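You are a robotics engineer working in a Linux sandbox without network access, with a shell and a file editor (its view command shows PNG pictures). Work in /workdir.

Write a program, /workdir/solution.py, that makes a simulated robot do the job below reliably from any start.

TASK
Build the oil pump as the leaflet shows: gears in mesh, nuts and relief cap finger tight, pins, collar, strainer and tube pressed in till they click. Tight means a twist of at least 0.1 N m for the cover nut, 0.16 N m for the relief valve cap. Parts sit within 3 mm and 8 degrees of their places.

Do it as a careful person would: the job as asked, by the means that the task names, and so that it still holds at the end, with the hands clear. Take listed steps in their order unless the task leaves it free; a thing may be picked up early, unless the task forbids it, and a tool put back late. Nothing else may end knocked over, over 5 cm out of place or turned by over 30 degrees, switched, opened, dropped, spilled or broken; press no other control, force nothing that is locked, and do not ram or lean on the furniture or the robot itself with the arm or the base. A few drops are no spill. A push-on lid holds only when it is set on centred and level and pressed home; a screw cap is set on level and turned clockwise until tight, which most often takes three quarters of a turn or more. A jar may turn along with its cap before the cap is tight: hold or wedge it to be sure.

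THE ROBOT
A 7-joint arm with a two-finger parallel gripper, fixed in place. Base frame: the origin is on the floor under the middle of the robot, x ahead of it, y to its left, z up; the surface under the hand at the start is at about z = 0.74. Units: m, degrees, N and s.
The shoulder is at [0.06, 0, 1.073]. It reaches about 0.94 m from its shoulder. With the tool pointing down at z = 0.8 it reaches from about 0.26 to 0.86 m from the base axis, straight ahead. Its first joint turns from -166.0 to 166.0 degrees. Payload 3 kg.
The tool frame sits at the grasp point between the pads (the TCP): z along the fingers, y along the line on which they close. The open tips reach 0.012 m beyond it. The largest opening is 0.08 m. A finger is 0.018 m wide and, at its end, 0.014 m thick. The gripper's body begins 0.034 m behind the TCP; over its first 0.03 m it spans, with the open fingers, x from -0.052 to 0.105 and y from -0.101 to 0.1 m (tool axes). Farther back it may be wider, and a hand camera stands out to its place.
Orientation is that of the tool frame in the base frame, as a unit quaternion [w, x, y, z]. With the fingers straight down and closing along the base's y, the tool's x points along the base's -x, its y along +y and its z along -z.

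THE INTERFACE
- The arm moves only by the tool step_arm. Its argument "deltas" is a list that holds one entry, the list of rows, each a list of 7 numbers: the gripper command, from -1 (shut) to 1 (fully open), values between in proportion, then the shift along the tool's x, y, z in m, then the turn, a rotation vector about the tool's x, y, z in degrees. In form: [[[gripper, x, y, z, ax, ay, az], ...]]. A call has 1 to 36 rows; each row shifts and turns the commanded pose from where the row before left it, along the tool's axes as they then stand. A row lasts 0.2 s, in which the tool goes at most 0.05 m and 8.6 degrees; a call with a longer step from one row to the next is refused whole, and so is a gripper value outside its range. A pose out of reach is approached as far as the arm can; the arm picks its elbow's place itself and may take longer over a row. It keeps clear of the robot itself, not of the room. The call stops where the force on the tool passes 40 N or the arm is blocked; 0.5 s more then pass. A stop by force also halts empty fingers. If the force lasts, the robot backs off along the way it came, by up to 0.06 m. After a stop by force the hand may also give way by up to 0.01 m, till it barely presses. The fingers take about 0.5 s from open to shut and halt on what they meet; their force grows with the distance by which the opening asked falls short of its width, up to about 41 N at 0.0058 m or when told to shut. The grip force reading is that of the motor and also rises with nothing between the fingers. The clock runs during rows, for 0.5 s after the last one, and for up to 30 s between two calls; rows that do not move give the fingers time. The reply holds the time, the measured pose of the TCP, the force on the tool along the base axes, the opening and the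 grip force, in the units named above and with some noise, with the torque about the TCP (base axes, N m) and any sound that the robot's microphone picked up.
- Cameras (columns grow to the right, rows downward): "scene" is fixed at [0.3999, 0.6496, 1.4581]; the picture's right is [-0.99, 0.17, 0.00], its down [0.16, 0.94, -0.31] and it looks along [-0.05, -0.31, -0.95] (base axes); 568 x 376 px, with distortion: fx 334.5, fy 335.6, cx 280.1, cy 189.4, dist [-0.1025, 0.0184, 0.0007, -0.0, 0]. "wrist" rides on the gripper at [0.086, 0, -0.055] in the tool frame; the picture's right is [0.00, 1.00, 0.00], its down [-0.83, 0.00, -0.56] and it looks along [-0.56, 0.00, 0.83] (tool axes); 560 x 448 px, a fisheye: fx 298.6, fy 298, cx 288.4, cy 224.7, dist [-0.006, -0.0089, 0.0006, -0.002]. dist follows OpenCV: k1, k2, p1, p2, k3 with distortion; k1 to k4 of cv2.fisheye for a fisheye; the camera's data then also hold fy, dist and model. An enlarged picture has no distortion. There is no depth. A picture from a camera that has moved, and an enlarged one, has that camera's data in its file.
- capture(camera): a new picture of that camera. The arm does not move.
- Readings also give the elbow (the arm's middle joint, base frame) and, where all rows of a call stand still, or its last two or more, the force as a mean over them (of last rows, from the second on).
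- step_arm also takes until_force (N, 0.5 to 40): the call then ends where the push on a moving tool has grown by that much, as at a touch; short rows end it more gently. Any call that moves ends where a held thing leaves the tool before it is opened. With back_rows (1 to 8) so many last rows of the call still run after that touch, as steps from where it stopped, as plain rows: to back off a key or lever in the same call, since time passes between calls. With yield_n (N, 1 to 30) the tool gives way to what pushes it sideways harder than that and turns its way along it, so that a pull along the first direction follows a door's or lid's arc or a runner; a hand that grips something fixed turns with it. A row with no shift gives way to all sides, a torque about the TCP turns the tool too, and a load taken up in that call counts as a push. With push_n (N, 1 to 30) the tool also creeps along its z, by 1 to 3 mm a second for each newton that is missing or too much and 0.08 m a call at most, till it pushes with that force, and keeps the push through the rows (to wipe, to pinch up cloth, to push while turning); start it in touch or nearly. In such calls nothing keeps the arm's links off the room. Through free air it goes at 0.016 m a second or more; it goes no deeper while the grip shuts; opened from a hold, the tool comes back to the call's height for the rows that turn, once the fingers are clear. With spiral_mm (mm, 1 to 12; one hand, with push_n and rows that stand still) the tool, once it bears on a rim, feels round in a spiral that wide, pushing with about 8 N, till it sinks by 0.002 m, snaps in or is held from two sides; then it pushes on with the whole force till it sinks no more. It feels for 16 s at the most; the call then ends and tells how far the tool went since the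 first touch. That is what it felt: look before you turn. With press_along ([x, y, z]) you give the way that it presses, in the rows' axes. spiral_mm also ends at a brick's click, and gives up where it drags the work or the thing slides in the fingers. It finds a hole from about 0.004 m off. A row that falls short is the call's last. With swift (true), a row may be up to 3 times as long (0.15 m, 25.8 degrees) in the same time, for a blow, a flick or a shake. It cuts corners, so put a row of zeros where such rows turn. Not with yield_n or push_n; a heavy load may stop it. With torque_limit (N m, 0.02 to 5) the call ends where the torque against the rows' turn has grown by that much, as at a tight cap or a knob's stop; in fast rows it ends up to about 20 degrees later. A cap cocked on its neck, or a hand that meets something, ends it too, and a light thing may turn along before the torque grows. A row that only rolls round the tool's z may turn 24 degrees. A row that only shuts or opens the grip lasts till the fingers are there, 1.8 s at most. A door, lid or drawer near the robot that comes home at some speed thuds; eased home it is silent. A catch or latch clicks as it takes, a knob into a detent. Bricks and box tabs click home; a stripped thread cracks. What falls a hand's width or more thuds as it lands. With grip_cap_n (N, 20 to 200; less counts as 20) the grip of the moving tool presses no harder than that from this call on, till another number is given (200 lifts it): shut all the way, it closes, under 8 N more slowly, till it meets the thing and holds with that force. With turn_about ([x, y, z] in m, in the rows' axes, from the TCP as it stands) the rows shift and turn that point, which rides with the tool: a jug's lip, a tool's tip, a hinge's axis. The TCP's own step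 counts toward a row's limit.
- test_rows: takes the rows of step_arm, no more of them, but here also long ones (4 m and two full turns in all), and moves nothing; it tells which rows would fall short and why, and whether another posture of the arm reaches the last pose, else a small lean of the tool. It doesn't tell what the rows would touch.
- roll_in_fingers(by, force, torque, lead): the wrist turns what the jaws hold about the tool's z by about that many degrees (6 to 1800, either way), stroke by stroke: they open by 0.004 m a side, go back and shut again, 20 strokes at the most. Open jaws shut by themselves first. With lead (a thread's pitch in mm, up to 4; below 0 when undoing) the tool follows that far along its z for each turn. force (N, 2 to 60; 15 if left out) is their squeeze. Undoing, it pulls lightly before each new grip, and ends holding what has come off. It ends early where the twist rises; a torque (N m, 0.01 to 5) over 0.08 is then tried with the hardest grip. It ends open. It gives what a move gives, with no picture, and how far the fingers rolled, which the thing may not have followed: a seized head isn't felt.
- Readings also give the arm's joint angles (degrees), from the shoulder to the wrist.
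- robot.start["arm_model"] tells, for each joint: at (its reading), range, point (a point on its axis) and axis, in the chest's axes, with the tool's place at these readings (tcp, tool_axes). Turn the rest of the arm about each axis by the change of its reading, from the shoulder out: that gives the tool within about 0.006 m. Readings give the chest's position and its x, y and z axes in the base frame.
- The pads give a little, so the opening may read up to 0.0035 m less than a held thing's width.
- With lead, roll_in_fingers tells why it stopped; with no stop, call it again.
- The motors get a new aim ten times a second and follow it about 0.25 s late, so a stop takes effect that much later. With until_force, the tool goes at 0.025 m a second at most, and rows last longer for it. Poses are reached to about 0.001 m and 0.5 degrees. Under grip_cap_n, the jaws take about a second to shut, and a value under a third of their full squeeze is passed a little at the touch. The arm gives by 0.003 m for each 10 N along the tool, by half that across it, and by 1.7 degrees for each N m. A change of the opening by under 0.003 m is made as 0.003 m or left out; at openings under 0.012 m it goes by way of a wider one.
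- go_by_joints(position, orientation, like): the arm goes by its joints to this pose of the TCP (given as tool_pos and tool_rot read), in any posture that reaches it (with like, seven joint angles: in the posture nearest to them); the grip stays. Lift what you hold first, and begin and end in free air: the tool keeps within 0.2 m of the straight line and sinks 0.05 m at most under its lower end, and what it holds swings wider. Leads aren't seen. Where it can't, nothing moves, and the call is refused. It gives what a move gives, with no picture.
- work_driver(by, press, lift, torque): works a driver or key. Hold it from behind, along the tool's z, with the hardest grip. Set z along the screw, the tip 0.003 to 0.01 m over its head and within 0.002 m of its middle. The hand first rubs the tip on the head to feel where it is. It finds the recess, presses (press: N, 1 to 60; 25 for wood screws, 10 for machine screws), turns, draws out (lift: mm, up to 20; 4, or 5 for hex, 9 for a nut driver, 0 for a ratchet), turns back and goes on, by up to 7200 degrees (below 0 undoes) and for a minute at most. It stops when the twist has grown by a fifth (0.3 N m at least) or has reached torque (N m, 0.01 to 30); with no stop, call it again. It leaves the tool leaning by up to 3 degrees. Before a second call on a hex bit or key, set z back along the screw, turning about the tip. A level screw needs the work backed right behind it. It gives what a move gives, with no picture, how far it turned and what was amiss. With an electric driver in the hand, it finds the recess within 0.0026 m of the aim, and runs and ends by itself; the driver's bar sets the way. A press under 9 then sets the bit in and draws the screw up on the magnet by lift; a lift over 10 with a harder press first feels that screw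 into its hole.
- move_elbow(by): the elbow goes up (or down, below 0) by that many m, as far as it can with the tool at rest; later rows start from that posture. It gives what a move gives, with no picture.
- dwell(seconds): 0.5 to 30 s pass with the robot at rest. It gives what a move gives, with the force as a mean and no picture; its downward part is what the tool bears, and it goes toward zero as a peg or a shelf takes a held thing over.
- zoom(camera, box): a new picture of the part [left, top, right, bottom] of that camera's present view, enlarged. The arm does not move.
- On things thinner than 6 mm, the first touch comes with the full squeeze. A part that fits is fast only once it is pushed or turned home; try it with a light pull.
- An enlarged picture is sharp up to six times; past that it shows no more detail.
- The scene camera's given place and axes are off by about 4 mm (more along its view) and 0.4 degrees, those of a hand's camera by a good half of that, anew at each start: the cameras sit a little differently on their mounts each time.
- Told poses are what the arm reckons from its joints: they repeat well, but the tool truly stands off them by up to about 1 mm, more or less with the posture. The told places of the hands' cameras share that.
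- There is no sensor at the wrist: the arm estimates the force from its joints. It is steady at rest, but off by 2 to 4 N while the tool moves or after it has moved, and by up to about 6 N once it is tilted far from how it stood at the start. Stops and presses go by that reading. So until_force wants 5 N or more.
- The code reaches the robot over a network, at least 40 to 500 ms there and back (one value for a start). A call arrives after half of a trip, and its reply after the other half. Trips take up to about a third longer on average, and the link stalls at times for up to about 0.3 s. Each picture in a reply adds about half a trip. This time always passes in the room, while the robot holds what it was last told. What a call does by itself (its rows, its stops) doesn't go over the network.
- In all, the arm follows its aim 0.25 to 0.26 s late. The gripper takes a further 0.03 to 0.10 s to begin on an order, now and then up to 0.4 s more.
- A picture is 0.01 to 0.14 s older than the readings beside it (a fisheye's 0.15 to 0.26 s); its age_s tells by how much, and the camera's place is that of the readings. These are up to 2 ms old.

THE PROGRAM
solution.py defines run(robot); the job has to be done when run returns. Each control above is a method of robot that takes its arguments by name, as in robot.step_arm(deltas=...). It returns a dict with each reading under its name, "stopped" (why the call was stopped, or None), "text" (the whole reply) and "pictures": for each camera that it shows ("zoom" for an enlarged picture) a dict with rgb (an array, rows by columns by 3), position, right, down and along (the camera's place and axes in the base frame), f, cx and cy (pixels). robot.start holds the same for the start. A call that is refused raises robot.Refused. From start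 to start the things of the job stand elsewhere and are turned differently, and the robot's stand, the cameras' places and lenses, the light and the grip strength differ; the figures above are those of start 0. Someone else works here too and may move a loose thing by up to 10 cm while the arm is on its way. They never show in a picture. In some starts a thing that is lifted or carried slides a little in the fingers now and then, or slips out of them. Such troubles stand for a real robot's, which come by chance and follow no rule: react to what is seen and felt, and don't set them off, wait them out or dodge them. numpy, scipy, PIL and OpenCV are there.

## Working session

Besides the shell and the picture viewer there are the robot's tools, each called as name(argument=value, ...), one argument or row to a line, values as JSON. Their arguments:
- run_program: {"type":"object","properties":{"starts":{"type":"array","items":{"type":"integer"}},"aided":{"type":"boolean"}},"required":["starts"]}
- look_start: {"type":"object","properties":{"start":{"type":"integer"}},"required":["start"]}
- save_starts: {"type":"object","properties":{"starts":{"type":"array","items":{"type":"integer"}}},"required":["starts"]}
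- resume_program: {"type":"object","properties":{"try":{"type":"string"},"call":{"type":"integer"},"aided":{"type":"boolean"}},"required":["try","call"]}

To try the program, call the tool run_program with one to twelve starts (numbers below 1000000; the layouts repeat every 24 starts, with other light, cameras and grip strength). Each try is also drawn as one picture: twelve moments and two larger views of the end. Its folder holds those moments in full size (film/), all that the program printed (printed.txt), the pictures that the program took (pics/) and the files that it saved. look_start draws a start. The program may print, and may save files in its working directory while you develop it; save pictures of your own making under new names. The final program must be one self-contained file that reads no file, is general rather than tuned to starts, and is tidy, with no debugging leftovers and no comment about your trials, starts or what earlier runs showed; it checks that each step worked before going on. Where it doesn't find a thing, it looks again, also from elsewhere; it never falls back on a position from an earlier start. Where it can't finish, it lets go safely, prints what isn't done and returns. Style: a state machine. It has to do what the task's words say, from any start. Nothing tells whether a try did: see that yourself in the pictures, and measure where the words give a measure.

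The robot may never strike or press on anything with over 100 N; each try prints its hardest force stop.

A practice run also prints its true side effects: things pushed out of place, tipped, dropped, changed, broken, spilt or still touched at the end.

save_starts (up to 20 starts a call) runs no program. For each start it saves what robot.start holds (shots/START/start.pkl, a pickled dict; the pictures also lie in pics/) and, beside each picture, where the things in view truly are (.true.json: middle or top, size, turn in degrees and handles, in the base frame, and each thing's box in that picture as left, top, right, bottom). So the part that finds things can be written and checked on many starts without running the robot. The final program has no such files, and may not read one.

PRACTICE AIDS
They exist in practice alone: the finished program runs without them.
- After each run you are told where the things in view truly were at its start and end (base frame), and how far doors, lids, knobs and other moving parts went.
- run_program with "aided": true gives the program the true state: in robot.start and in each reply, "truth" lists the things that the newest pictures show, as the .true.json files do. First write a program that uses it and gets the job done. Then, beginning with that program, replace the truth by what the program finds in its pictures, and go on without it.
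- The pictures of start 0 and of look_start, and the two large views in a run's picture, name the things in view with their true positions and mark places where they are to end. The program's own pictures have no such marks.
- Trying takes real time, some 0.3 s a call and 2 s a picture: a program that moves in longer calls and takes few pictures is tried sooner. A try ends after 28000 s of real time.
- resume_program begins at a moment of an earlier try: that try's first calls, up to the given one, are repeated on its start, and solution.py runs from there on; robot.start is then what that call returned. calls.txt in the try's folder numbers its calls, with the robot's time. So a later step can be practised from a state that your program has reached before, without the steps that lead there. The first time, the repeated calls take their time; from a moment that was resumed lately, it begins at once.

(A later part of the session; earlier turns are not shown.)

run_program(
  starts=[12,13,14,15,16,17,18,19],
)

```text
start 12: the program ran to its end; ended at 1621 s after 766 calls; force stops 0; side effects: none; picture: runs/033_start12/film.png
truly, at the start (base frame, m): oil pump body middle [0.346, 0.417, 0.774], turned -135.0 degrees; idler gear middle [0.161, 0.496, 0.76], turned 116.0 degrees; drive gear middle [0.108, 0.678, 0.793], turned 118.0 degrees; pump cover middle [0.438, 0.163, 0.753], turned -27.0 degrees; relief plunger middle [0.316, 0.727, 0.751], turned -153.0 degrees; relief spring middle [0.037, 0.631, 0.763], turned -19.0 degrees; drive sprocket middle [0.569, 0.07, 0.748], turned 129.0 degrees; idler spindle middle [0.103, 0.423, 0.747], turned 61.0 degrees; dowel pin middle [0.103, 0.796, 0.746], turned -141.0 degrees; dowel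 pin middle [0.166, 0.75, 0.754], turned -55.0 degrees; cover nut middle [0.399, 0.606, 0.746], turned 118.0 degrees; cover nut middle [0.559, 0.257, 0.754], turned 52.0 degrees; cover nut middle [0.672, 0.43, 0.746], turned -122.0 degrees; cover nut middle [0.748, 0.161, 0.746], turned 50.0 degrees; relief valve cap middle [0.248, 0.571, 0.76], turned 101.0 degrees; retaining collar middle [0.719, 0.467, 0.746], turned -121.0 degrees
truly, at the end (base frame, m): oil pump body middle [0.346, 0.417, 0.774], turned -135.0 degrees; drive gear middle [0.359, 0.431, 0.793], turned 99.0 degrees; pump cover middle [0.345, 0.417, 0.797], turned -136.0 degrees; drive sprocket middle [0.36, 0.431, 0.819], turned -171.0 degrees; dowel pin middle [0.306, 0.379, 0.785], turned 134.0 degrees; dowel pin middle [0.384, 0.456, 0.785], turned 119.0 degrees; cover nut middle [0.329, 0.36, 0.8], turned 147.0 degrees; cover nut middle [0.361, 0.475, 0.8], turned 104.0 degrees; cover nut middle [0.403, 0.433, 0.8], turned -79.0 degrees; cover nut middle [0.287, 0.403, 0.8], turned 75.0 degrees; relief valve cap middle [0.411, 0.387, 0.8], turned -37.0 degrees; retaining collar middle [0.359, 0.431, 0.834], turned -136.0 degrees; pickup strainer middle [0.299, 0.465, 0.81], turned 35.0 degrees; outlet tube middle [0.375, 0.352, 0.798], turned 28.0 degrees; pump kit board middle [0.159, 0.612, 0.75], turned -45.0 degrees; leaflet middle [0.537, 0.73, 0.873], turned -46.0 degrees
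The pump is built.

start 13: the program ran to its end; ended at 2366 s after 1089 calls; force stops 0; side effects: none; picture: runs/033_start13/film.png
truly, at the start (base frame, m): oil pump body middle [0.405, 0.522, 0.774], turned 38.0 degrees; idler gear middle [0.1, 0.583, 0.752], turned -48.0 degrees; drive gear middle [0.156, 0.533, 0.785], turned -75.0 degrees; pump cover middle [0.5, 0.257, 0.753], turned 124.0 degrees; relief plunger middle [0.379, 0.681, 0.751], turned 123.0 degrees; relief spring middle [0.29, 0.593, 0.755], turned -171.0 degrees; drive sprocket middle [0.713, 0.228, 0.748], turned 174.0 degrees; idler spindle middle [0.446, 0.733, 0.747], turned -157.0 degrees; dowel pin middle [0.257, 0.559, 0.746], turned -111.0 degrees; dowel pin middle [0.014, 0.675, 0.746], turned -9.0 degrees; cover nut middle [0.829, 0.432, 0.746], turned 101.0 degrees; cover nut middle [0.301, 0.364, 0.746], turned 178.0 degrees; cover nut middle [0.238, 0.429, 0.746], turned 72.0 degrees; cover nut middle [0.427, 0.333, 0.746], turned 128.0 degrees; relief valve cap middle [0.224, 0.494, 0.752], turned 32.0 degrees; retaining collar middle [0.344, 0.394, 0.746], turned 56.0 degrees
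truly, at the end (base frame, m): oil pump body middle [0.404, 0.522, 0.774], turned 38.0 degrees; drive gear middle [0.389, 0.509, 0.793], turned -104.0 degrees; pump cover middle [0.405, 0.521, 0.797], turned 38.0 degrees; drive sprocket middle [0.389, 0.509, 0.819], turned -103.0 degrees; dowel pin middle [0.361, 0.487, 0.785], turned 24.0 degrees; dowel pin middle [0.448, 0.555, 0.785], turned 93.0 degrees; cover nut middle [0.464, 0.529, 0.8], turned -39.0 degrees; cover nut middle [0.428, 0.577, 0.8], turned -145.0 degrees; cover nut middle [0.382, 0.465, 0.8], turned 34.0 degrees; cover nut middle [0.345, 0.513, 0.8], turned 126.0 degrees; relief valve cap middle [0.344, 0.56, 0.8], turned -59.0 degrees; retaining collar middle [0.389, 0.509, 0.834], turned -127.0 degrees; pickup strainer middle [0.445, 0.469, 0.81], turned -136.0 degrees; outlet tube middle [0.383, 0.59, 0.798], turned -128.0 degrees; pump kit board middle [0.615, 0.389, 0.752], turned -45.0 degrees; leaflet middle [0.677, 0.728, 0.873], turned -49.0 degrees
ALIGN: the arm was stopped on its way
ALIGN: the arm was stopped on its way
The pump is built.

start 14: the program ran to its end; ended at 2068 s after 789 calls; force stops 0; side effects: none; picture: runs/033_start14/film.png
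truly, at the start (base frame, m): oil pump body middle [0.544, 0.544, 0.774], turned 130.0 degrees; idler gear middle [0.124, 0.623, 0.76], turned -125.0 degrees; drive gear middle [0.316, 0.827, 0.758], turned 1.0 degrees; pump cover middle [0.53, 0.228, 0.753], turned 8.0 degrees; relief plunger middle [0.294, 0.423, 0.751], turned 166.0 degrees; relief spring middle [0.457, 0.322, 0.755], turned 92.0 degrees; drive sprocket middle [0.787, 0.339, 0.755], turned 28.0 degrees; idler spindle middle [0.187, 0.555, 0.755], turned 49.0 degrees; dowel pin middle [0.141, 0.515, 0.746], turned 33.0 degrees; dowel pin middle [0.428, 0.361, 0.746], turned -93.0 degrees; cover nut middle [0.372, 0.379, 0.746], turned 27.0 degrees; cover nut middle [0.623, 0.143, 0.746], turned -170.0 degrees; cover nut middle [0.758, 0.14, 0.746], turned 113.0 degrees; cover nut middle [0.404, 0.41, 0.746], turned 154.0 degrees; relief valve cap middle [0.375, 0.625, 0.76], turned 23.0 degrees; retaining collar middle [0.486, 0.36, 0.746], turned -44.0 degrees
truly, at the end (base frame, m): oil pump body middle [0.543, 0.543, 0.774], turned 130.0 degrees; drive gear middle [0.557, 0.529, 0.793], turned 164.0 degrees; pump cover middle [0.544, 0.544, 0.797], turned 130.0 degrees; drive sprocket middle [0.557, 0.53, 0.819], turned 164.0 degrees; dowel pin middle [0.58, 0.502, 0.785], turned 159.0 degrees; dowel pin middle [0.509, 0.586, 0.785], turned 118.0 degrees; cover nut middle [0.601, 0.524, 0.8], turned 9.0 degrees; cover nut middle [0.555, 0.485, 0.8], turned -142.0 degrees; cover nut middle [0.533, 0.603, 0.8], turned 69.0 degrees; cover nut middle [0.488, 0.564, 0.8], turned 127.0 degrees; relief valve cap middle [0.509, 0.481, 0.8], turned 34.0 degrees; retaining collar middle [0.557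, 0.529, 0.834], turned -133.0 degrees; pickup strainer middle [0.594, 0.587, 0.81], turned 48.0 degrees; outlet tube middle [0.476, 0.519, 0.798], turned -49.0 degrees; leaflet middle [0.635, 0.78, 0.873], turned -40.0 degrees; pump kit board middle [0.686, 0.318, 0.752], turned -45.0 degrees
SET_DOWN: the arm was stopped on its way
The pump is built.

start 15: the program ran to its end; ended at 1652 s after 768 calls; force stops 2, the hardest at 40 N; side effects: none; picture: runs/033_start15/film.png
truly, at the start (base frame, m): oil pump body middle [0.539, 0.426, 0.774], turned 135.0 degrees; idler gear middle [0.295, 0.516, 0.76], turned -150.0 degrees; drive gear middle [0.314, 0.349, 0.785], turned -130.0 degrees; pump cover middle [0.549, 0.149, 0.753], turned -32.0 degrees; relief plunger middle [0.442, 0.775, 0.751], turned 30.0 degrees; relief spring middle [0.389, 0.472, 0.755], turned 170.0 degrees; drive sprocket middle [0.699, 0.378, 0.753], turned -64.0 degrees; idler spindle middle [0.09, 0.62, 0.747], turned -54.0 degrees; dowel pin middle [0.05, 0.623, 0.746], turned -16.0 degrees; dowel pin middle [0.46, 0.607, 0.746], turned 160.0 degrees; cover nut middle [0.689, 0.038, 0.746], turned 64.0 degrees; cover nut middle [0.451, 0.339, 0.746], turned -77.0 degrees; cover nut middle [0.467, 0.252, 0.746], turned 71.0 degrees; relief valve cap middle [0.374, 0.692, 0.752], turned -151.0 degrees; retaining collar middle [0.602, 0.222, 0.754], turned 66.0 degrees; pickup strainer middle [0.879, 0.357, 0.76], turned 43.0 degrees
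truly, at the end (base frame, m): oil pump body middle [0.54, 0.426, 0.774], turned 134.0 degrees; drive gear middle [0.555, 0.413, 0.793], turned -172.0 degrees; pump cover middle [0.541, 0.427, 0.797], turned 134.0 degrees; drive sprocket middle [0.554, 0.413, 0.819], turned -81.0 degrees; dowel pin middle [0.579, 0.387, 0.785], turned -180.0 degrees; dowel pin middle [0.503, 0.467, 0.785], turned 108.0 degrees; cover nut middle [0.526, 0.485, 0.8], turned 13.0 degrees; cover nut middle [0.483, 0.444, 0.8], turned -107.0 degrees; cover nut middle [0.555, 0.369, 0.8], turned 71.0 degrees; cover nut middle [0.598, 0.41, 0.8], turned 26.0 degrees; relief valve cap middle [0.509, 0.362, 0.8], turned -7.0 degrees; retaining collar middle [0.555, 0.413, 0.834], turned -151.0 degrees; pickup strainer middle [0.588, 0.473, 0.81], turned 97.0 degrees; outlet tube middle [0.474, 0.398, 0.798], turned 28.0 degrees; leaflet middle [0.708, 0.606, 0.873], turned -42.0 degrees; pump kit board middle [0.686, 0.247, 0.752], turned -45.0 degrees
The pump is built.

start 16: the program ran to its end; ended at 1911 s after 815 calls; force stops 1, the hardest at 40 N; side effects: none; picture: runs/033_start16/film.png
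truly, at the start (base frame, m): oil pump body middle [0.417, 0.379, 0.774], turned 45.0 degrees; idler gear middle [0.063, 0.707, 0.752], turned -16.0 degrees; drive gear middle [0.37, 0.841, 0.785], turned -139.0 degrees; pump cover middle [0.532, 0.113, 0.753], turned -15.0 degrees; relief plunger middle [0.135, 0.713, 0.748], turned 46.0 degrees; relief spring middle [0.232, 0.378, 0.755], turned 73.0 degrees; drive sprocket middle [0.694, 0.219, 0.756], turned 143.0 degrees; idler spindle middle [0.233, 0.662, 0.755], turned 113.0 degrees; dowel pin middle [0.452, 0.686, 0.746], turned -132.0 degrees; dowel pin middle [0.302, 0.46, 0.746], turned 99.0 degrees; cover nut middle [0.467, 0.215, 0.746], turned 135.0 degrees; cover nut middle [0.256, 0.349, 0.746], turned 5.0 degrees; cover nut middle [0.674, 0.114, 0.746], turned 166.0 degrees; cover nut middle [0.522, 0.441, 0.746], turned -94.0 degrees; relief valve cap middle [0.141, 0.46, 0.752], turned 26.0 degrees; retaining collar middle [0.716, 0.079, 0.746], turned 61.0 degrees
truly, at the end (base frame, m): oil pump body middle [0.417, 0.379, 0.774], turned 45.0 degrees; drive gear middle [0.403, 0.364, 0.793], turned -140.0 degrees; pump cover middle [0.417, 0.379, 0.797], turned 45.0 degrees; drive sprocket middle [0.403, 0.364, 0.819], turned 130.0 degrees; dowel pin middle [0.378, 0.34, 0.785], turned 90.0 degrees; dowel pin middle [0.456, 0.417, 0.785], turned -133.0 degrees; cover nut middle [0.359, 0.363, 0.8], turned 134.0 degrees; cover nut middle [0.402, 0.32, 0.8], turned -16.0 degrees; cover nut middle [0.475, 0.394, 0.8], turned -167.0 degrees; cover nut middle [0.433, 0.436, 0.8], turned -75.0 degrees; relief valve cap middle [0.351, 0.409, 0.8], turned -36.0 degrees; retaining collar middle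 [0.403, 0.364, 0.834], turned 125.0 degrees; pickup strainer middle [0.464, 0.332, 0.81], turned -88.0 degrees; outlet tube middle [0.387, 0.444, 0.798], turned -12.0 degrees; pump kit board middle [0.65, 0.283, 0.752], turned -45.0 degrees; pump kit board middle [0.23, 0.612, 0.75], turned -45.0 degrees
GRASP: the pin slipped out of the fingers
GRASP: the idler gear slipped out of the fingers
The pump is built.

start 17: the program ran to its end; ended at 1676 s after 755 calls; force stops 1, the hardest at 40 N; side effects: none; picture: runs/033_start17/film.png
truly, at the start (base frame, m): oil pump body middle [0.483, 0.307, 0.774], turned 133.0 degrees; idler gear middle [0.266, 0.223, 0.752], turned 90.0 degrees; drive gear middle [0.281, 0.68, 0.793], turned 28.0 degrees; pump cover middle [0.71, -0.118, 0.753], turned -153.0 degrees; relief plunger middle [0.232, 0.6, 0.759], turned 118.0 degrees; relief spring middle [0.394, 0.384, 0.755], turned -113.0 degrees; drive sprocket middle [0.802, 0.253, 0.748], turned 152.0 degrees; idler spindle middle [0.113, 0.378, 0.747], turned -84.0 degrees; dowel pin middle [0.193, 0.449, 0.754], turned 96.0 degrees; dowel pin middle [0.203, 0.343, 0.746], turned -165.0 degrees; cover nut middle [0.47, 0.061, 0.746], turned 136.0 degrees; cover nut middle [0.385, 0.081, 0.746], turned -108.0 degrees; cover nut middle [0.752, 0.121, 0.754], turned -88.0 degrees; cover nut middle [0.497, -0.006, 0.746], turned 27.0 degrees; relief valve cap middle [0.389, 0.152, 0.752], turned -94.0 degrees; retaining collar middle [0.543, 0.009, 0.746], turned 4.0 degrees
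truly, at the end (base frame, m): oil pump body middle [0.483, 0.306, 0.774], turned 133.0 degrees; drive gear middle [0.498, 0.292, 0.793], turned 9.0 degrees; pump cover middle [0.484, 0.307, 0.797], turned 133.0 degrees; drive sprocket middle [0.498, 0.292, 0.819], turned -171.0 degrees; dowel pin middle [0.446, 0.347, 0.785], turned 135.0 degrees; dowel pin middle [0.521, 0.267, 0.785], turned 143.0 degrees; cover nut middle [0.541, 0.289, 0.8], turned 119.0 degrees; cover nut middle [0.426, 0.325, 0.8], turned -6.0 degrees; cover nut middle [0.47, 0.366, 0.8], turned 0.0 degrees; cover nut middle [0.497, 0.249, 0.8], turned 42.0 degrees; relief valve cap middle [0.451, 0.242, 0.8], turned -85.0 degrees; retaining collar middle [0.498, 0.293, 0.834], turned 145.0 degrees; pickup strainer middle [0.532, 0.352, 0.81], turned -74.0 degrees; outlet tube middle [0.417, 0.279, 0.798], turned -42.0 degrees; leaflet middle [0.596, 0.572, 0.873], turned -46.0 degrees; pump kit board middle [0.65, 0.142, 0.752], turned -45.0 degrees
The pump is built.

start 18: the program ran to its end; ended at 1791 s after 890 calls; force stops 1, the hardest at 40 N; side effects: none; picture: runs/033_start18/film.png
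truly, at the start (base frame, m): oil pump body middle [0.348, 0.36, 0.774], turned -15.0 degrees; idler gear middle [0.098, 0.54, 0.752], turned 142.0 degrees; drive gear middle [0.361, 0.745, 0.785], turned -77.0 degrees; pump cover middle [0.488, 0.187, 0.753], turned 174.0 degrees; relief plunger middle [0.293, 0.533, 0.759], turned 131.0 degrees; relief spring middle [0.233, 0.784, 0.763], turned -24.0 degrees; drive sprocket middle [0.847, 0.357, 0.748], turned -167.0 degrees; idler spindle middle [0.423, 0.534, 0.747], turned -139.0 degrees; dowel pin middle [0.204, 0.7, 0.754], turned -84.0 degrees; dowel pin middle [0.511, 0.561, 0.746], turned 54.0 degrees; cover nut middle [0.428, 0.598, 0.746], turned -120.0 degrees; cover nut middle [0.604, 0.335, 0.754], turned -172.0 degrees; cover nut middle [0.558, 0.55, 0.746], turned 120.0 degrees; cover nut middle [0.537, 0.313, 0.754], turned -31.0 degrees; relief valve cap middle [0.22, 0.504, 0.76], turned -69.0 degrees; retaining collar middle [0.789, 0.421, 0.746], turned -9.0 degrees
truly, at the end (base frame, m): oil pump body middle [0.348, 0.36, 0.774], turned -15.0 degrees; drive gear middle [0.329, 0.364, 0.793], turned -119.0 degrees; pump cover middle [0.348, 0.359, 0.797], turned -15.0 degrees; drive sprocket middle [0.329, 0.364, 0.819], turned 151.0 degrees; dowel pin middle [0.295, 0.373, 0.785], turned 140.0 degrees; dowel pin middle [0.401, 0.344, 0.786], turned 168.0 degrees; cover nut middle [0.29, 0.344, 0.8], turned -71.0 degrees; cover nut middle [0.305, 0.402, 0.8], turned -137.0 degrees; cover nut middle [0.39, 0.316, 0.8], turned 119.0 degrees; cover nut middle [0.406, 0.374, 0.8], turned -50.0 degrees; relief valve cap middle [0.341, 0.431, 0.8], turned 173.0 degrees; retaining collar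 middle [0.329, 0.364, 0.834], turned 76.0 degrees; pickup strainer middle [0.33, 0.295, 0.81], turned -56.0 degrees; outlet tube middle [0.39, 0.418, 0.798], turned -54.0 degrees; pump kit board middle [0.651, 0.283, 0.752], turned -45.0 degrees; pump kit board middle [0.244, 0.628, 0.75], turned -46.0 degrees
INSERT: the nut does not go onto its seat
The pump is built.

start 19: the program ran to its end; ended at 2106 s after 1050 calls; force stops 0; side effects: none; picture: runs/033_start19/film.png
truly, at the start (base frame, m): oil pump body middle [0.357, 0.408, 0.774], turned -39.0 degrees; idler gear middle [0.044, 0.66, 0.757], turned 48.0 degrees; drive gear middle [0.242, 0.666, 0.793], turned -130.0 degrees; pump cover middle [0.419, 0.165, 0.753], turned -45.0 degrees; relief plunger middle [0.255, 0.761, 0.751], turned -92.0 degrees; relief spring middle [0.162, 0.477, 0.763], turned 84.0 degrees; drive sprocket middle [0.543, 0.458, 0.748], turned 19.0 degrees; idler spindle middle [0.052, 0.548, 0.755], turned -96.0 degrees; dowel pin middle [0.224, 0.496, 0.754], turned -156.0 degrees; dowel pin middle [0.133, 0.677, 0.754], turned 139.0 degrees; cover nut middle [0.822, 0.202, 0.746], turned -129.0 degrees; cover nut middle [0.471, 0.562, 0.746], turned 61.0 degrees; cover nut middle [0.586, 0.41, 0.746], turned 4.0 degrees; cover nut middle [0.323, 0.239, 0.746], turned 119.0 degrees; relief valve cap middle [0.27, 0.279, 0.752], turned -109.0 degrees; retaining collar middle [0.729, 0.102, 0.746], turned -177.0 degrees
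truly, at the end (base frame, m): oil pump body middle [0.357, 0.408, 0.774], turned -39.0 degrees; drive gear middle [0.34, 0.42, 0.793], turned -130.0 degrees; pump cover middle [0.356, 0.407, 0.797], turned -39.0 degrees; drive sprocket middle [0.341, 0.42, 0.819], turned 51.0 degrees; dowel pin middle [0.313, 0.442, 0.785], turned -156.0 degrees; dowel pin middle [0.398, 0.372, 0.785], turned -132.0 degrees; cover nut middle [0.377, 0.351, 0.8], turned -43.0 degrees; cover nut middle [0.297, 0.417, 0.8], turned 19.0 degrees; cover nut middle [0.335, 0.463, 0.8], turned -9.0 degrees; cover nut middle [0.415, 0.397, 0.8], turned 140.0 degrees; relief valve cap middle [0.38, 0.475, 0.8], turned -166.0 degrees; retaining collar middle [0.34, 0.42, 0.834], turned -90.0 degrees; pickup strainer middle [0.314, 0.356, 0.81], turned -84.0 degrees; outlet tube middle [0.418, 0.443, 0.798], turned -122.0 degrees; pump kit board middle [0.167, 0.593, 0.75], turned -40.0 degrees; pump kit board middle [0.615, 0.247, 0.752], turned -45.0 degrees
ALIGN: the arm was stopped on its way
ALIGN: the arm was stopped on its way
ALIGN: the arm was stopped on its way
INSERT: the nut does not go onto its seat
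ALIGN: the arm was stopped on its way
The pump is built.
```

```bash
cd /workdir; ls runs/033_start19 runs/033_start19/film; ls runs/033_start19/pics | wc -l; head -20 runs/033_start19/calls.txt | cut -c1-250; cat dev/src/40_arm.py
```

```text
runs/033_start19:
calls.txt
film
film.png
pics
printed.txt
solution.py

runs/033_start19/film:
00_0s.png
01_54s.png
02_122s.png
03_190s.png
04_293s.png
05_448s.png
06_617s.png
07_875s.png
08_1134s.png
09_1530s.png
10_1798s.png
11_2106s.png
384
1 1.4 s step_arm
2 3.4 s go_by_joints
3 4.6 s dwell
4 4.7 s zoom
5 7.2 s go_by_joints
6 8.3 s dwell
7 8.5 s zoom
8 11.7 s go_by_joints
9 12.8 s dwell
10 13.0 s zoom
11 21.2 s go_by_joints
12 22.3 s dwell
13 22.5 s zoom
14 26.2 s go_by_joints
15 27.4 s dwell
16 27.5 s zoom
17 33.7 s go_by_joints
18 34.8 s dwell
19 35.0 s zoom
20 36.6 s go_by_joints


# ---------------------------------------------------------------- the arm

class Kinematics:
    """Forward and inverse kinematics from the arm model that the robot tells at the start."""

    def __init__(self, start):
        model = start['arm_model']
        chest = pose(np.array(start['chest axes']).T, 1000 * np.array(start['chest position']))
        self.zero, self.limits = np.array(model['at']), np.array(model['range'])
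        self.points = apply(chest, 1000 * np.array(model['point']))
        self.axes = unit(np.array(model['axis']) @ chest[:3, :3].T)
        self.tool = chest @ pose(Rotation.from_matrix(np.array(model['tool_axes']).T).as_matrix(),
                                 1000 * np.array(model['tcp']))
        self.shoulder = self.points[1]
        self.cross = np.array([np.cross(np.eye(3), axis) for axis in self.axes])
        self.square = self.cross @ self.cross

    def forward(self, q):
        angle = np.radians(q - self.zero)[:, None, None]
        turns = np.eye(3) + np.sin(angle) * self.cross + (1 - np.cos(angle)) * self.square
        R, t = np.eye(3), np.zeros(3)
        points, axes = np.empty((7, 3)), np.empty((7, 3))
        for i in range(7):
            points[i], axes[i] = R @ self.points[i] + t, R @ self.axes[i]
            R = R @ turns[i]
            t = points[i] - R @ self.points[i]
        return pose(R, t) @ self.tool, points, axes

    def within_reach(self, T):
        """A quick test, from the wrist's distance to the shoulder."""
        to_shoulder = self.shoulder - (T[:3, 3] - 210.4 * T[:3, 2])
        along = to_shoulder @ T[:3, 2]
        return np.hypot(np.linalg.norm(to_shoulder - along * T[:3, 2]) - 88, along) < 717

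    def solve(self, T, seed, comfort=0.3):
        """Joint angles for the pose, found from the seed, or None."""
        q = np.array(seed, float)
        low, high = self.limits[:, 0] + 5, self.limits[:, 1] - 5
        low[3] = 30
        for k in range(40):
            now, points, axes = self.forward(q)
            error = np.r_[(T[:3, 3] - now[:3, 3]) / 300, cv2.Rodrigues(T[:3, :3] @ now[:3, :3].T)[0].ravel()]
            if np.abs(error).max() < 1e-3 and (k > 8 or not comfort):
                return q
            J = np.vstack([np.cross(axes, now[:3, 3] - points).T / 300, axes.T])
            right = J.T @ np.linalg.inv(J @ J.T + 1e-3 * np.eye(6))
            step = np.degrees(right @ error)
            if comfort and k < 10:
                wish = np.clip(q, low + 25, high - 25) - q
                wish[2] -= 0.5 * q[2]
                step += comfort * (wish - right @ (J @ wish))
            q = np.clip(q + step * min(1, 25 / max(np.abs(step).max(), 1e-9)), low, high)
        return None

    def postures(self, T):
        """Elbow-up joint angles that reach the pose."""
        if not self.within_reach(T):
            return []
        azimuth = heading(T[:3, 3] - 200 * T[:3, 2] - self.shoulder)
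        wrists = [(0, 50)] if T[2, 2] < -0.8 else [(0, 50), (100, 70), (-100, 70)]
        found = []
        for twist, bend in wrists:
            seed = np.array([azimuth, 20, 0, 110, twist, bend, 0.0])
            start = self.forward(seed)[0]
            x = inverse(start)[:3, :3] @ (swing(T[:3, 2], start[:3, 2]) @ T)[:3, 0]
            seed[6] = wrap(heading(x) + 45) - 45
            q = self.solve(T, np.clip(seed, *self.limits.T))
            if q is not None and all(np.abs(q - other).max() > 15 for other in found):
                found.append(q)
        return found

    def strain(self, q):
        """Grows as joints near their ends or the arm its full stretch."""
        room = np.minimum(q - self.limits[:, 0], self.limits[:, 1] - q)
        return np.sum(np.maximum(0, 1 - room / 25) ** 2) + max(0, 1 - (q[3] - 30) / 30) ** 2 + (q[2] / 120) ** 2


class Arm:
    """The robot's controls in mm and base-frame poses; keeps track of the commanded pose."""

    def __init__(self, robot):
        self.robot = robot
        self.kinematics = Kinematics(robot.start)
        self.offset, self.sightings, self.clicks = np.zeros(3), [], 0
        self._read(robot.start)
        self.aim, self.asked = self.tool, 80.0
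        wrist = robot.start['pictures']['wrist']
        self.lens = {key: wrist[key] for key in ('f', 'fy', 'cx', 'cy', 'dist')}
        self.frame = np.array(wrist['rgb'].shape[1::-1])
        self.camera = Camera(inverse(pose(self.kinematics.tool[:3, :3], self.tool[:3, 3])) @ told_camera_pose(wrist))

    def _read(self, reply):
        w, x, y, z = reply['tool_rot']
        self.tool = pose(Rotation.from_quat([x, y, z, w]).as_matrix(), 1000 * np.array(reply['tool_pos']) + self.offset)
        self.joints = np.array(reply['joint angles'], float)
        self.force = np.array(reply.get('mean force', reply['ft_force']), float)
        self.opening = 1000 * reply['opening']
        self.clicks += any(sound in str(reply.get('heard')) for sound in ('snap', 'click'))
        return reply

    def _rows(self, poses):
        rows, last = [], self.aim
        for T in poses:
            step = inverse(last) @ T
            rows.append([self.asked / 40 - 1, *(step[:3, 3] / 1000), *rotation_vector(step)])
            last = T
        return [[[float(value) for value in row] for row in rows]]

    def follow(self, poses, **options):
        """Runs one row for each pose; tells whether all of them ran."""
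        for first in range(0, len(poses), 36):
            part = poses[first:first + 36]
            reply = self._read(self.robot.step_arm(deltas=self._rows(part), **options))
            self.aim = self.tool if reply['stopped'] else part[-1]
            if reply['stopped']:
                return False
        return True

    def line(self, target, stride=30.0, start=None):
        """Poses along the straight way to the target, stride mm apart at the most."""
        start = self.aim if start is None else start
        way, spin = target[:3, 3] - start[:3, 3], rotation_vector(target @ inverse(start))
        count = int(max(1, np.ceil(np.linalg.norm(way) / stride), np.ceil(np.linalg.norm(spin) / 8)))
        return [pose(cv2.Rodrigues(np.radians(spin * s))[0] @ start[:3, :3], start[:3, 3] + way * s)
                for s in np.arange(1, count + 1) / count]

    def move(self, target, stride=30.0, rest=0, **options):
        if not rest and np.allclose(target, self.aim, atol=1e-6):
            return True
        return self.follow(self.line(target, stride) + [target] * rest, **options)

    def jump(self, target, joints, splits=2):
        """Goes by the joints; a move that is refused is made in halves, and at last along a straight line."""
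        x, y, z, w = Rotation.from_matrix(target[:3, :3]).as_quat()
        position = (target[:3, 3] - self.offset) / 1000
        try:
            reply = self._read(self.robot.go_by_joints(position=position.tolist(), like=np.array(joints).tolist(),
                                                       orientation=np.array([w, x, y, z]).tolist()))
        except self.robot.Refused:
            if not splits:
                return self.move(target)
            middle = (self.joints + joints) / 2
            return (self.jump(self.kinematics.forward(middle)[0], middle, splits - 1)
                    and self.jump(target, joints, splits - 1))
        self.aim = self.tool if reply['stopped'] else target
        return not reply['stopped']

    def feel_for_hole(self, force):
        """Feels round on a rim till the held part sinks, and pushes it on with the force."""
        down = self.aim[:3, :3].T @ -Z
        if self.follow([self.aim] * 8, push_n=force, spiral_mm=3, press_along=down.tolist()):
            self.jump(self.tool, self.joints)

    def roll(self, degrees, squeeze, thread):
        """Turns what is between the fingers clockwise; gives how far they rolled and whether the twist stopped them."""
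        reply = self._read(self.robot.roll_in_fingers(by=float(degrees), force=squeeze, torque=thread.torque,
                                                      lead=thread.pitch))
        self.aim, self.asked = self.tool, self.opening
        return reply.get('fingers rolled', 0), 'twist' in (reply['stopped'] or '')

    def set_opening(self, width, **options):
        self.asked = float(np.clip(width, 0, 80))
        return self.follow([self.aim], **options)

    def rest(self, seconds=0.5):
        self._read(self.robot.dwell(seconds=seconds))

    def picture(self, point, size):
        """An enlarged wrist picture that shows size mm around the point."""
        local = apply(inverse(self.tool @ self.camera.mount @ self.camera.correction), point)
        lens = self.lens
        matrix = np.array([[lens['f'], 0, lens['cx']], [0, lens['fy'], lens['cy']], [0, 0, 1]], float)
        middle = cv2.fisheye.distortPoints(np.array([[local[:2] / local[2]]]), matrix, np.array(lens['dist'], float))
        half = np.clip(lens['f'] * np.arctan(size / 2 / np.linalg.norm(local)), self.frame[0] / 12, self.frame[1] / 2)
        middle = np.clip(middle.ravel(), half, self.frame - half)
        reply = self.robot.zoom(camera='wrist', box=[float(v) for v in (*(middle - half), *(middle + half))])
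        view = View(reply['pictures']['zoom'], self.camera, self.opening)
        self._align(view)
        return view

    def _align(self, view):
        """Takes up the small offset between the told places of the tool and of its camera; the camera's count."""
        R = self.tool[:3, :3]
        gap = view.told[:3, 3] - self.tool[:3, 3] + self.offset
        self.sightings.append(np.c_[R, np.eye(3), gap])
        rows = np.vstack([*self.sightings, np.c_[np.zeros((3, 3)), 0.7 * np.eye(3), np.zeros(3)]])
        self.camera.mount[:3, 3] = np.linalg.lstsq(rows[:, :6], rows[:, 6], rcond=None)[0][:3]
        change = shift(*gap - R @ self.camera.mount[:3, 3] - self.offset)
        self.offset, self.tool, self.aim = self.offset + change[:3, 3], change @ self.tool, change @ self.aim


def tool_down(yaw, tilt=0.0):
    """Fingers down with the camera's side towards yaw; a positive tilt lowers that side."""
    x = level(yaw)
    return pose(np.column_stack([x, np.cross(-Z, x), -Z])) @ turn(Y, -tilt)
```

View /workdir/runs/033_start19/film.png

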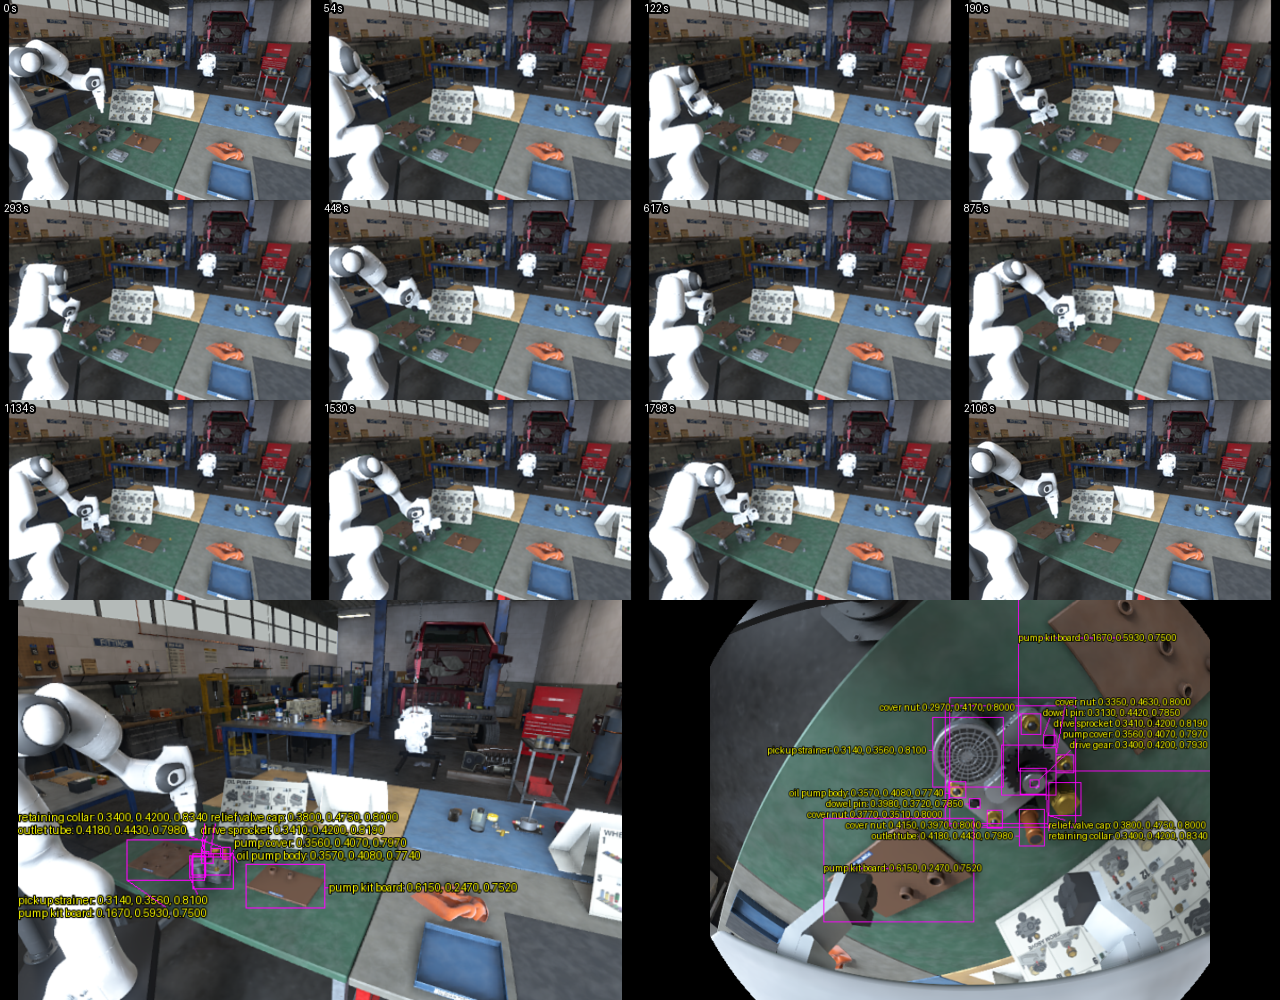

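```bash
cd /workdir; for n in 12 13 14 15 16 17 18 19; do echo == $n; awk 'NF>4' runs/033_start$n/calls.txt | cut -c1-200 | head -20; cat runs/033_start$n/printed.txt; done; grep -n "stopped on its way" -B22 -A8 dev/src/55_scene.py; cat dev/src/58_fit.py
```

```text
== 12
The pump is built.
== 13
ALIGN: the arm was stopped on its way
ALIGN: the arm was stopped on its way
The pump is built.
== 14
SET_DOWN: the arm was stopped on its way
The pump is built.
== 15
The pump is built.
== 16
GRASP: the pin slipped out of the fingers
GRASP: the idler gear slipped out of the fingers
The pump is built.
== 17
The pump is built.
== 18
INSERT: the nut does not go onto its seat
The pump is built.
== 19
ALIGN: the arm was stopped on its way
ALIGN: the arm was stopped on its way
ALIGN: the arm was stopped on its way
INSERT: the nut does not go onto its seat
ALIGN: the arm was stopped on its way
The pump is built.
35-
36-    def held(self, view):
37-        return [Thing(self.hold.name, view.tool @ self.hold.pose)] if self.hold else []
38-
39-    def hiders(self, view, but=None):
40-        """What may be in the way of a look at the pump, as (shape, pose)."""
41-        things = self.pump + self.held(view) + hand_things(view.tool, view.opening)
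42-        return [(thing.shape, thing.pose) for thing in things if thing.name != but]
43-
44-    def map_bench(self, ground, unknown=0):
45-        self.ground, self.space = ground, Space(ground, self.kinematics, unknown)
46-        self.planner = Planner(self.space)
47-
48-    def travel(self, tool, joints):
49-        """Goes to a pose in free air by a way that is clear."""
50-        arm, space = self.arm, self.space
51-        space.fill(self.things())
52-        aside, turned = np.hypot(*(tool - arm.aim)[:2, 3]), np.linalg.norm(rotation_vector(tool @ inverse(arm.aim)))
53-        if aside > 10 or turned > 10:
54-            load, opening = self.hold.load if self.hold else NO_LOAD, max(arm.opening, arm.asked)
55-            for spare in (8, 50, 100):
56-                first, last = (raised(T, max(space.travel_rise(T, opening, load) + spare, 0)) for T in (arm.aim, tool))
57:                expect(arm.move(first), 'the arm was stopped on its way')
58-                end = self.kinematics.solve(last, joints, 0)
59-                way = end is not None and self.planner.way(arm.joints, end, opening, load)
60-                if way:
61-                    break
62-            else:
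63-                self.planner.failed.append(tool)
64-                raise Trouble('there is no clear way for the arm')
65-            stops = [self.kinematics.forward(q)[0] for q in way[:-1]] + [last]
66:            expect(all(map(arm.jump, stops, way)), 'the arm was stopped on its way')
67:        expect(arm.move(tool), 'the arm was stopped on its way')
68-
69-    def hover(self, stance, height):
70-        """Goes to that height over a stance."""
71-        tool = raised(stance.tool, height)
72-        joints = self.kinematics.solve(tool, stance.joints, 0)
73-        self.travel(tool, stance.joints if joints is None else joints)
74-
75-    def viewpoints(self, point, distance, sides):


# ---------------------------------------------------------------- fitting parts

FINGERTIPS = 12.0   # how far they reach beyond the TCP
FIRM = 33.0         # a push that takes any press fit home


class Fitter:
    """Brings the held part onto its seat, makes it fast, and measures where it sits."""

    def __init__(self, place):
        self.place, self.arm = place, place.arm

    def fitted(self, name):
        return next(part for part in self.place.fitted if part.name == name)

    def goals(self, seat):
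        """The poses in which the part may end, as (cost, pose)."""
        if seat.name == 'drive gear':
            yaws = 18 - heading(self.fitted('idler gear').pose[:3, 0]) + np.arange(0, 360, 36)
        elif seat.name == 'sprocket':
            yaws = heading(self.fitted('drive gear').pose[:3, 0]) + np.arange(0, 360, 90)
        else:
            yaws = [0] if seat.name == 'cover' else range(0, 360, 15)
        return [(0, self.place.body.pose @ shift(*seat.at, seat.home) @ turn(Z, yaw)) for yaw in yaws]

    def hover(self, seat, gap):
        """Holds the part that far over its seat's entry; tells whether it can be fitted as it is held."""
        place = self.place
        place.space.fill(place.things())
        for stance in place.planner.places(place.hold, self.goals(seat), self.arm.joints, seat.spare)[:1]:
            place.hover(stance, seat.entry + gap - self.height(stance.tool))
            return True
        return False

    def height(self, tool=None):
        """The held part's height in the body's frame."""
        tool = self.arm.tool if tool is None else tool
        return (inverse(self.place.body.pose) @ tool @ self.place.hold.pose)[2, 3]

    def find_square(self):
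        """Measures how the square of the drive shaft is turned."""
        place, shaft, square = self.place, self.fitted('drive gear'), SHAPES['square']
        T = place.body.pose @ shaft.pose
        view = place.snap(apply(T, square.centre), 50)
        hiders = place.hiders(view, but='drive gear')
        poses = nearby(T, T[:3, 3], (1, 1, 0, 0, 0, 45), (0.5, 0.5, 1, 1, 1, 2))
        T = poses[search(square, poses, [view], 0.3, lambda _: hiders).argmax()]
        T = fit(square, T, [view], (1, 0.6, 0.4), (1, 1, 1, 0.01, 0.01, 10), occluders=lambda _: hiders)
        shaft.pose = pose((inverse(place.body.pose) @ T)[:3, :3], shaft.pose[:3, 3])

    def insert(self, seat):
        """Lowers the held part as far as the fingers can follow it; gives its height then."""
        place, arm, hold = self.place, self.arm, self.place.hold
        now = arm.tool @ hold.pose
        goal = min((T for _, T in self.goals(seat)), key=lambda T: np.linalg.norm(rotation_vector(T @ inverse(now))))
        home = goal @ inverse(hold.pose)
        lowest = np.clip(place.space.rise(home, hold.width + 6), -1.5, seat.spare)
        if seat.thread:
            lowest = seat.spare - 2

        def lower():
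            arm.move(raised(arm.aim, min(self.height(home) + lowest - self.height(arm.aim), 0)), 2, until_force=6)

        expect(arm.move(raised(home, seat.entry + 4 - seat.home), 8, rest=1, until_force=8),
               f'the {seat.name} met something over its seat')
        lower()
        for remedy in (lambda: arm.feel_for_hole(20 if seat.clicks else 8), self.wiggle):
            if self.height() > seat.held_to + 1.5:
                remedy()
                lower()
        arm.move(arm.tool)
        if self.height() > seat.held_to + 1.5:
            arm.move(raised(arm.aim, seat.entry + 12 - self.height()), 4)
            raise Trouble(f'the {seat.name} does not go onto its seat')
        return self.height()

    def wiggle(self):
        """Twists the held part to and fro under a light push."""
        axis, pushed = (self.arm.tool @ self.place.hold.pose)[:3, 3], raised(self.arm.tool, -2)
        angles = 10 * np.sin(np.radians(np.arange(0, 361, 20)))
        self.arm.follow([about(axis, turn(Z, angle)) @ pushed for angle in angles])

    def over(self, seat, height):
        """The tool straight down on the seat's axis, turned as it is now."""
        attitude = tool_down(heading(self.arm.aim[:3, 0]))
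        return pose(attitude[:3, :3], apply(self.place.body.pose, [*seat.at, height]))

    def press(self, seat, height):
        """Presses on the part with the shut fingertips, harder and harder, till it clicks."""
        arm, clicks = self.arm, self.arm.clicks
        touch = self.over(seat, height + SHAPES[seat.name].high[2] + FINGERTIPS)
        arm.move(raised(touch, 15))
        arm.set_opening(0)
        arm.move(raised(touch, 6), rest=2)
        idle = arm.force[2]
        arm.move(raised(touch, -3), 2, until_force=6)
        for _ in range(16):
            lack = FIRM - (arm.force[2] - max(min(idle, 2), -2))
            if arm.clicks > clicks or lack < 1 or not arm.move(raised(arm.aim, -np.clip(lack / 4, 0.8, 3)), rest=1):
                break
        arm.move(raised(touch, 4), 8)
        arm.move(raised(touch, 25))
        arm.set_opening(50)

    def screw(self, seat, height):
        """Turns the nut or cap down from that height; tells whether it came up tight twice running."""
        arm, thread = self.arm, seat.thread
        arm.set_opening(1.16 * BANDS[seat.name][0].width + 6)
        grip = self.over(seat, height + thread.grip)
        arm.move(raised(grip, max(arm.aim[2, 3] - grip[2, 3], 0)))
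        expect(arm.move(grip, 4, until_force=8), f'the fingers met something beside the {seat.name}')
        left, stops = 360 * (height - seat.home) / thread.pitch + 540, 0
        while left > 0 and stops < 2:
            squeeze = 60 if stops or height < seat.home + 1 else 18
            rolled, resisted = arm.roll(200 if stops else np.clip(left, 200, 1800), squeeze, thread)
            left, stops = left - max(rolled, 120), stops + 1 if resisted else 0
        arm.move(raised(arm.aim, 40), 12)
        return stops == 2

    def measure(self, seat, view):
        """The part on its seat's axis, in the body's frame, with how well the view bears it out as its quality."""
        place, shape, period = self.place, SHAPES[seat.name], KINDS[seat.name].period % 360
        hiders, found = place.hiders(view), []

        def fitted(T, freedom):
            return fit(shape, T, [view], (1.2, 0.8, 0.5), freedom, occluders=lambda _: hiders)

        def support(T):
            return edge_support(shape, T, [view], lambda _: hiders)

        for height in np.arange(seat.held_to - 4 if seat.hidden else seat.home, seat.entry + 4, 7):
            T = place.body.pose @ shift(*seat.at, height)
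            poses = nearby(T, T[:3, 3], (0, 0, 4, 0, 0, period / 2), (1, 1, 0.7, 1, 1, 30 / shape.radius))
            T = poses[search(shape, poses, [view], 0.4, lambda _: hiders).argmax()]
            found.append(fitted(T, (0.2, 0.2, 3, 0.01, 0.01, 10)))
        T = max(found, key=support)
        askew = fitted(T, (1, 1, 0.3, 2, 2, 10))
        return Thing(seat.name, inverse(place.body.pose) @ T, max(support(T), support(askew)))

    def examine(self, seat):
        """Measures the part on its seat, from further sides as long as it doesn't show plainly at home."""
        place, shape = self.place, SHAPES[seat.name]
        centre, size = apply(place.body.pose @ shift(*seat.at, seat.home), shape.centre), 2.2 * shape.radius + 40
        further = place.looks_round(centre, 190 + shape.radius, size, () if seat.hidden else (70, -70), (60,))
        found = []
        for view in itertools.chain([place.snap(centre, size)], further):
            found.append(self.measure(seat, view))
            if found[-1].quality > 0.6 and found[-1].pose[2, 3] < seat.highest:
                return found[-1]
        return max(found, key=lambda part: part.quality)
```

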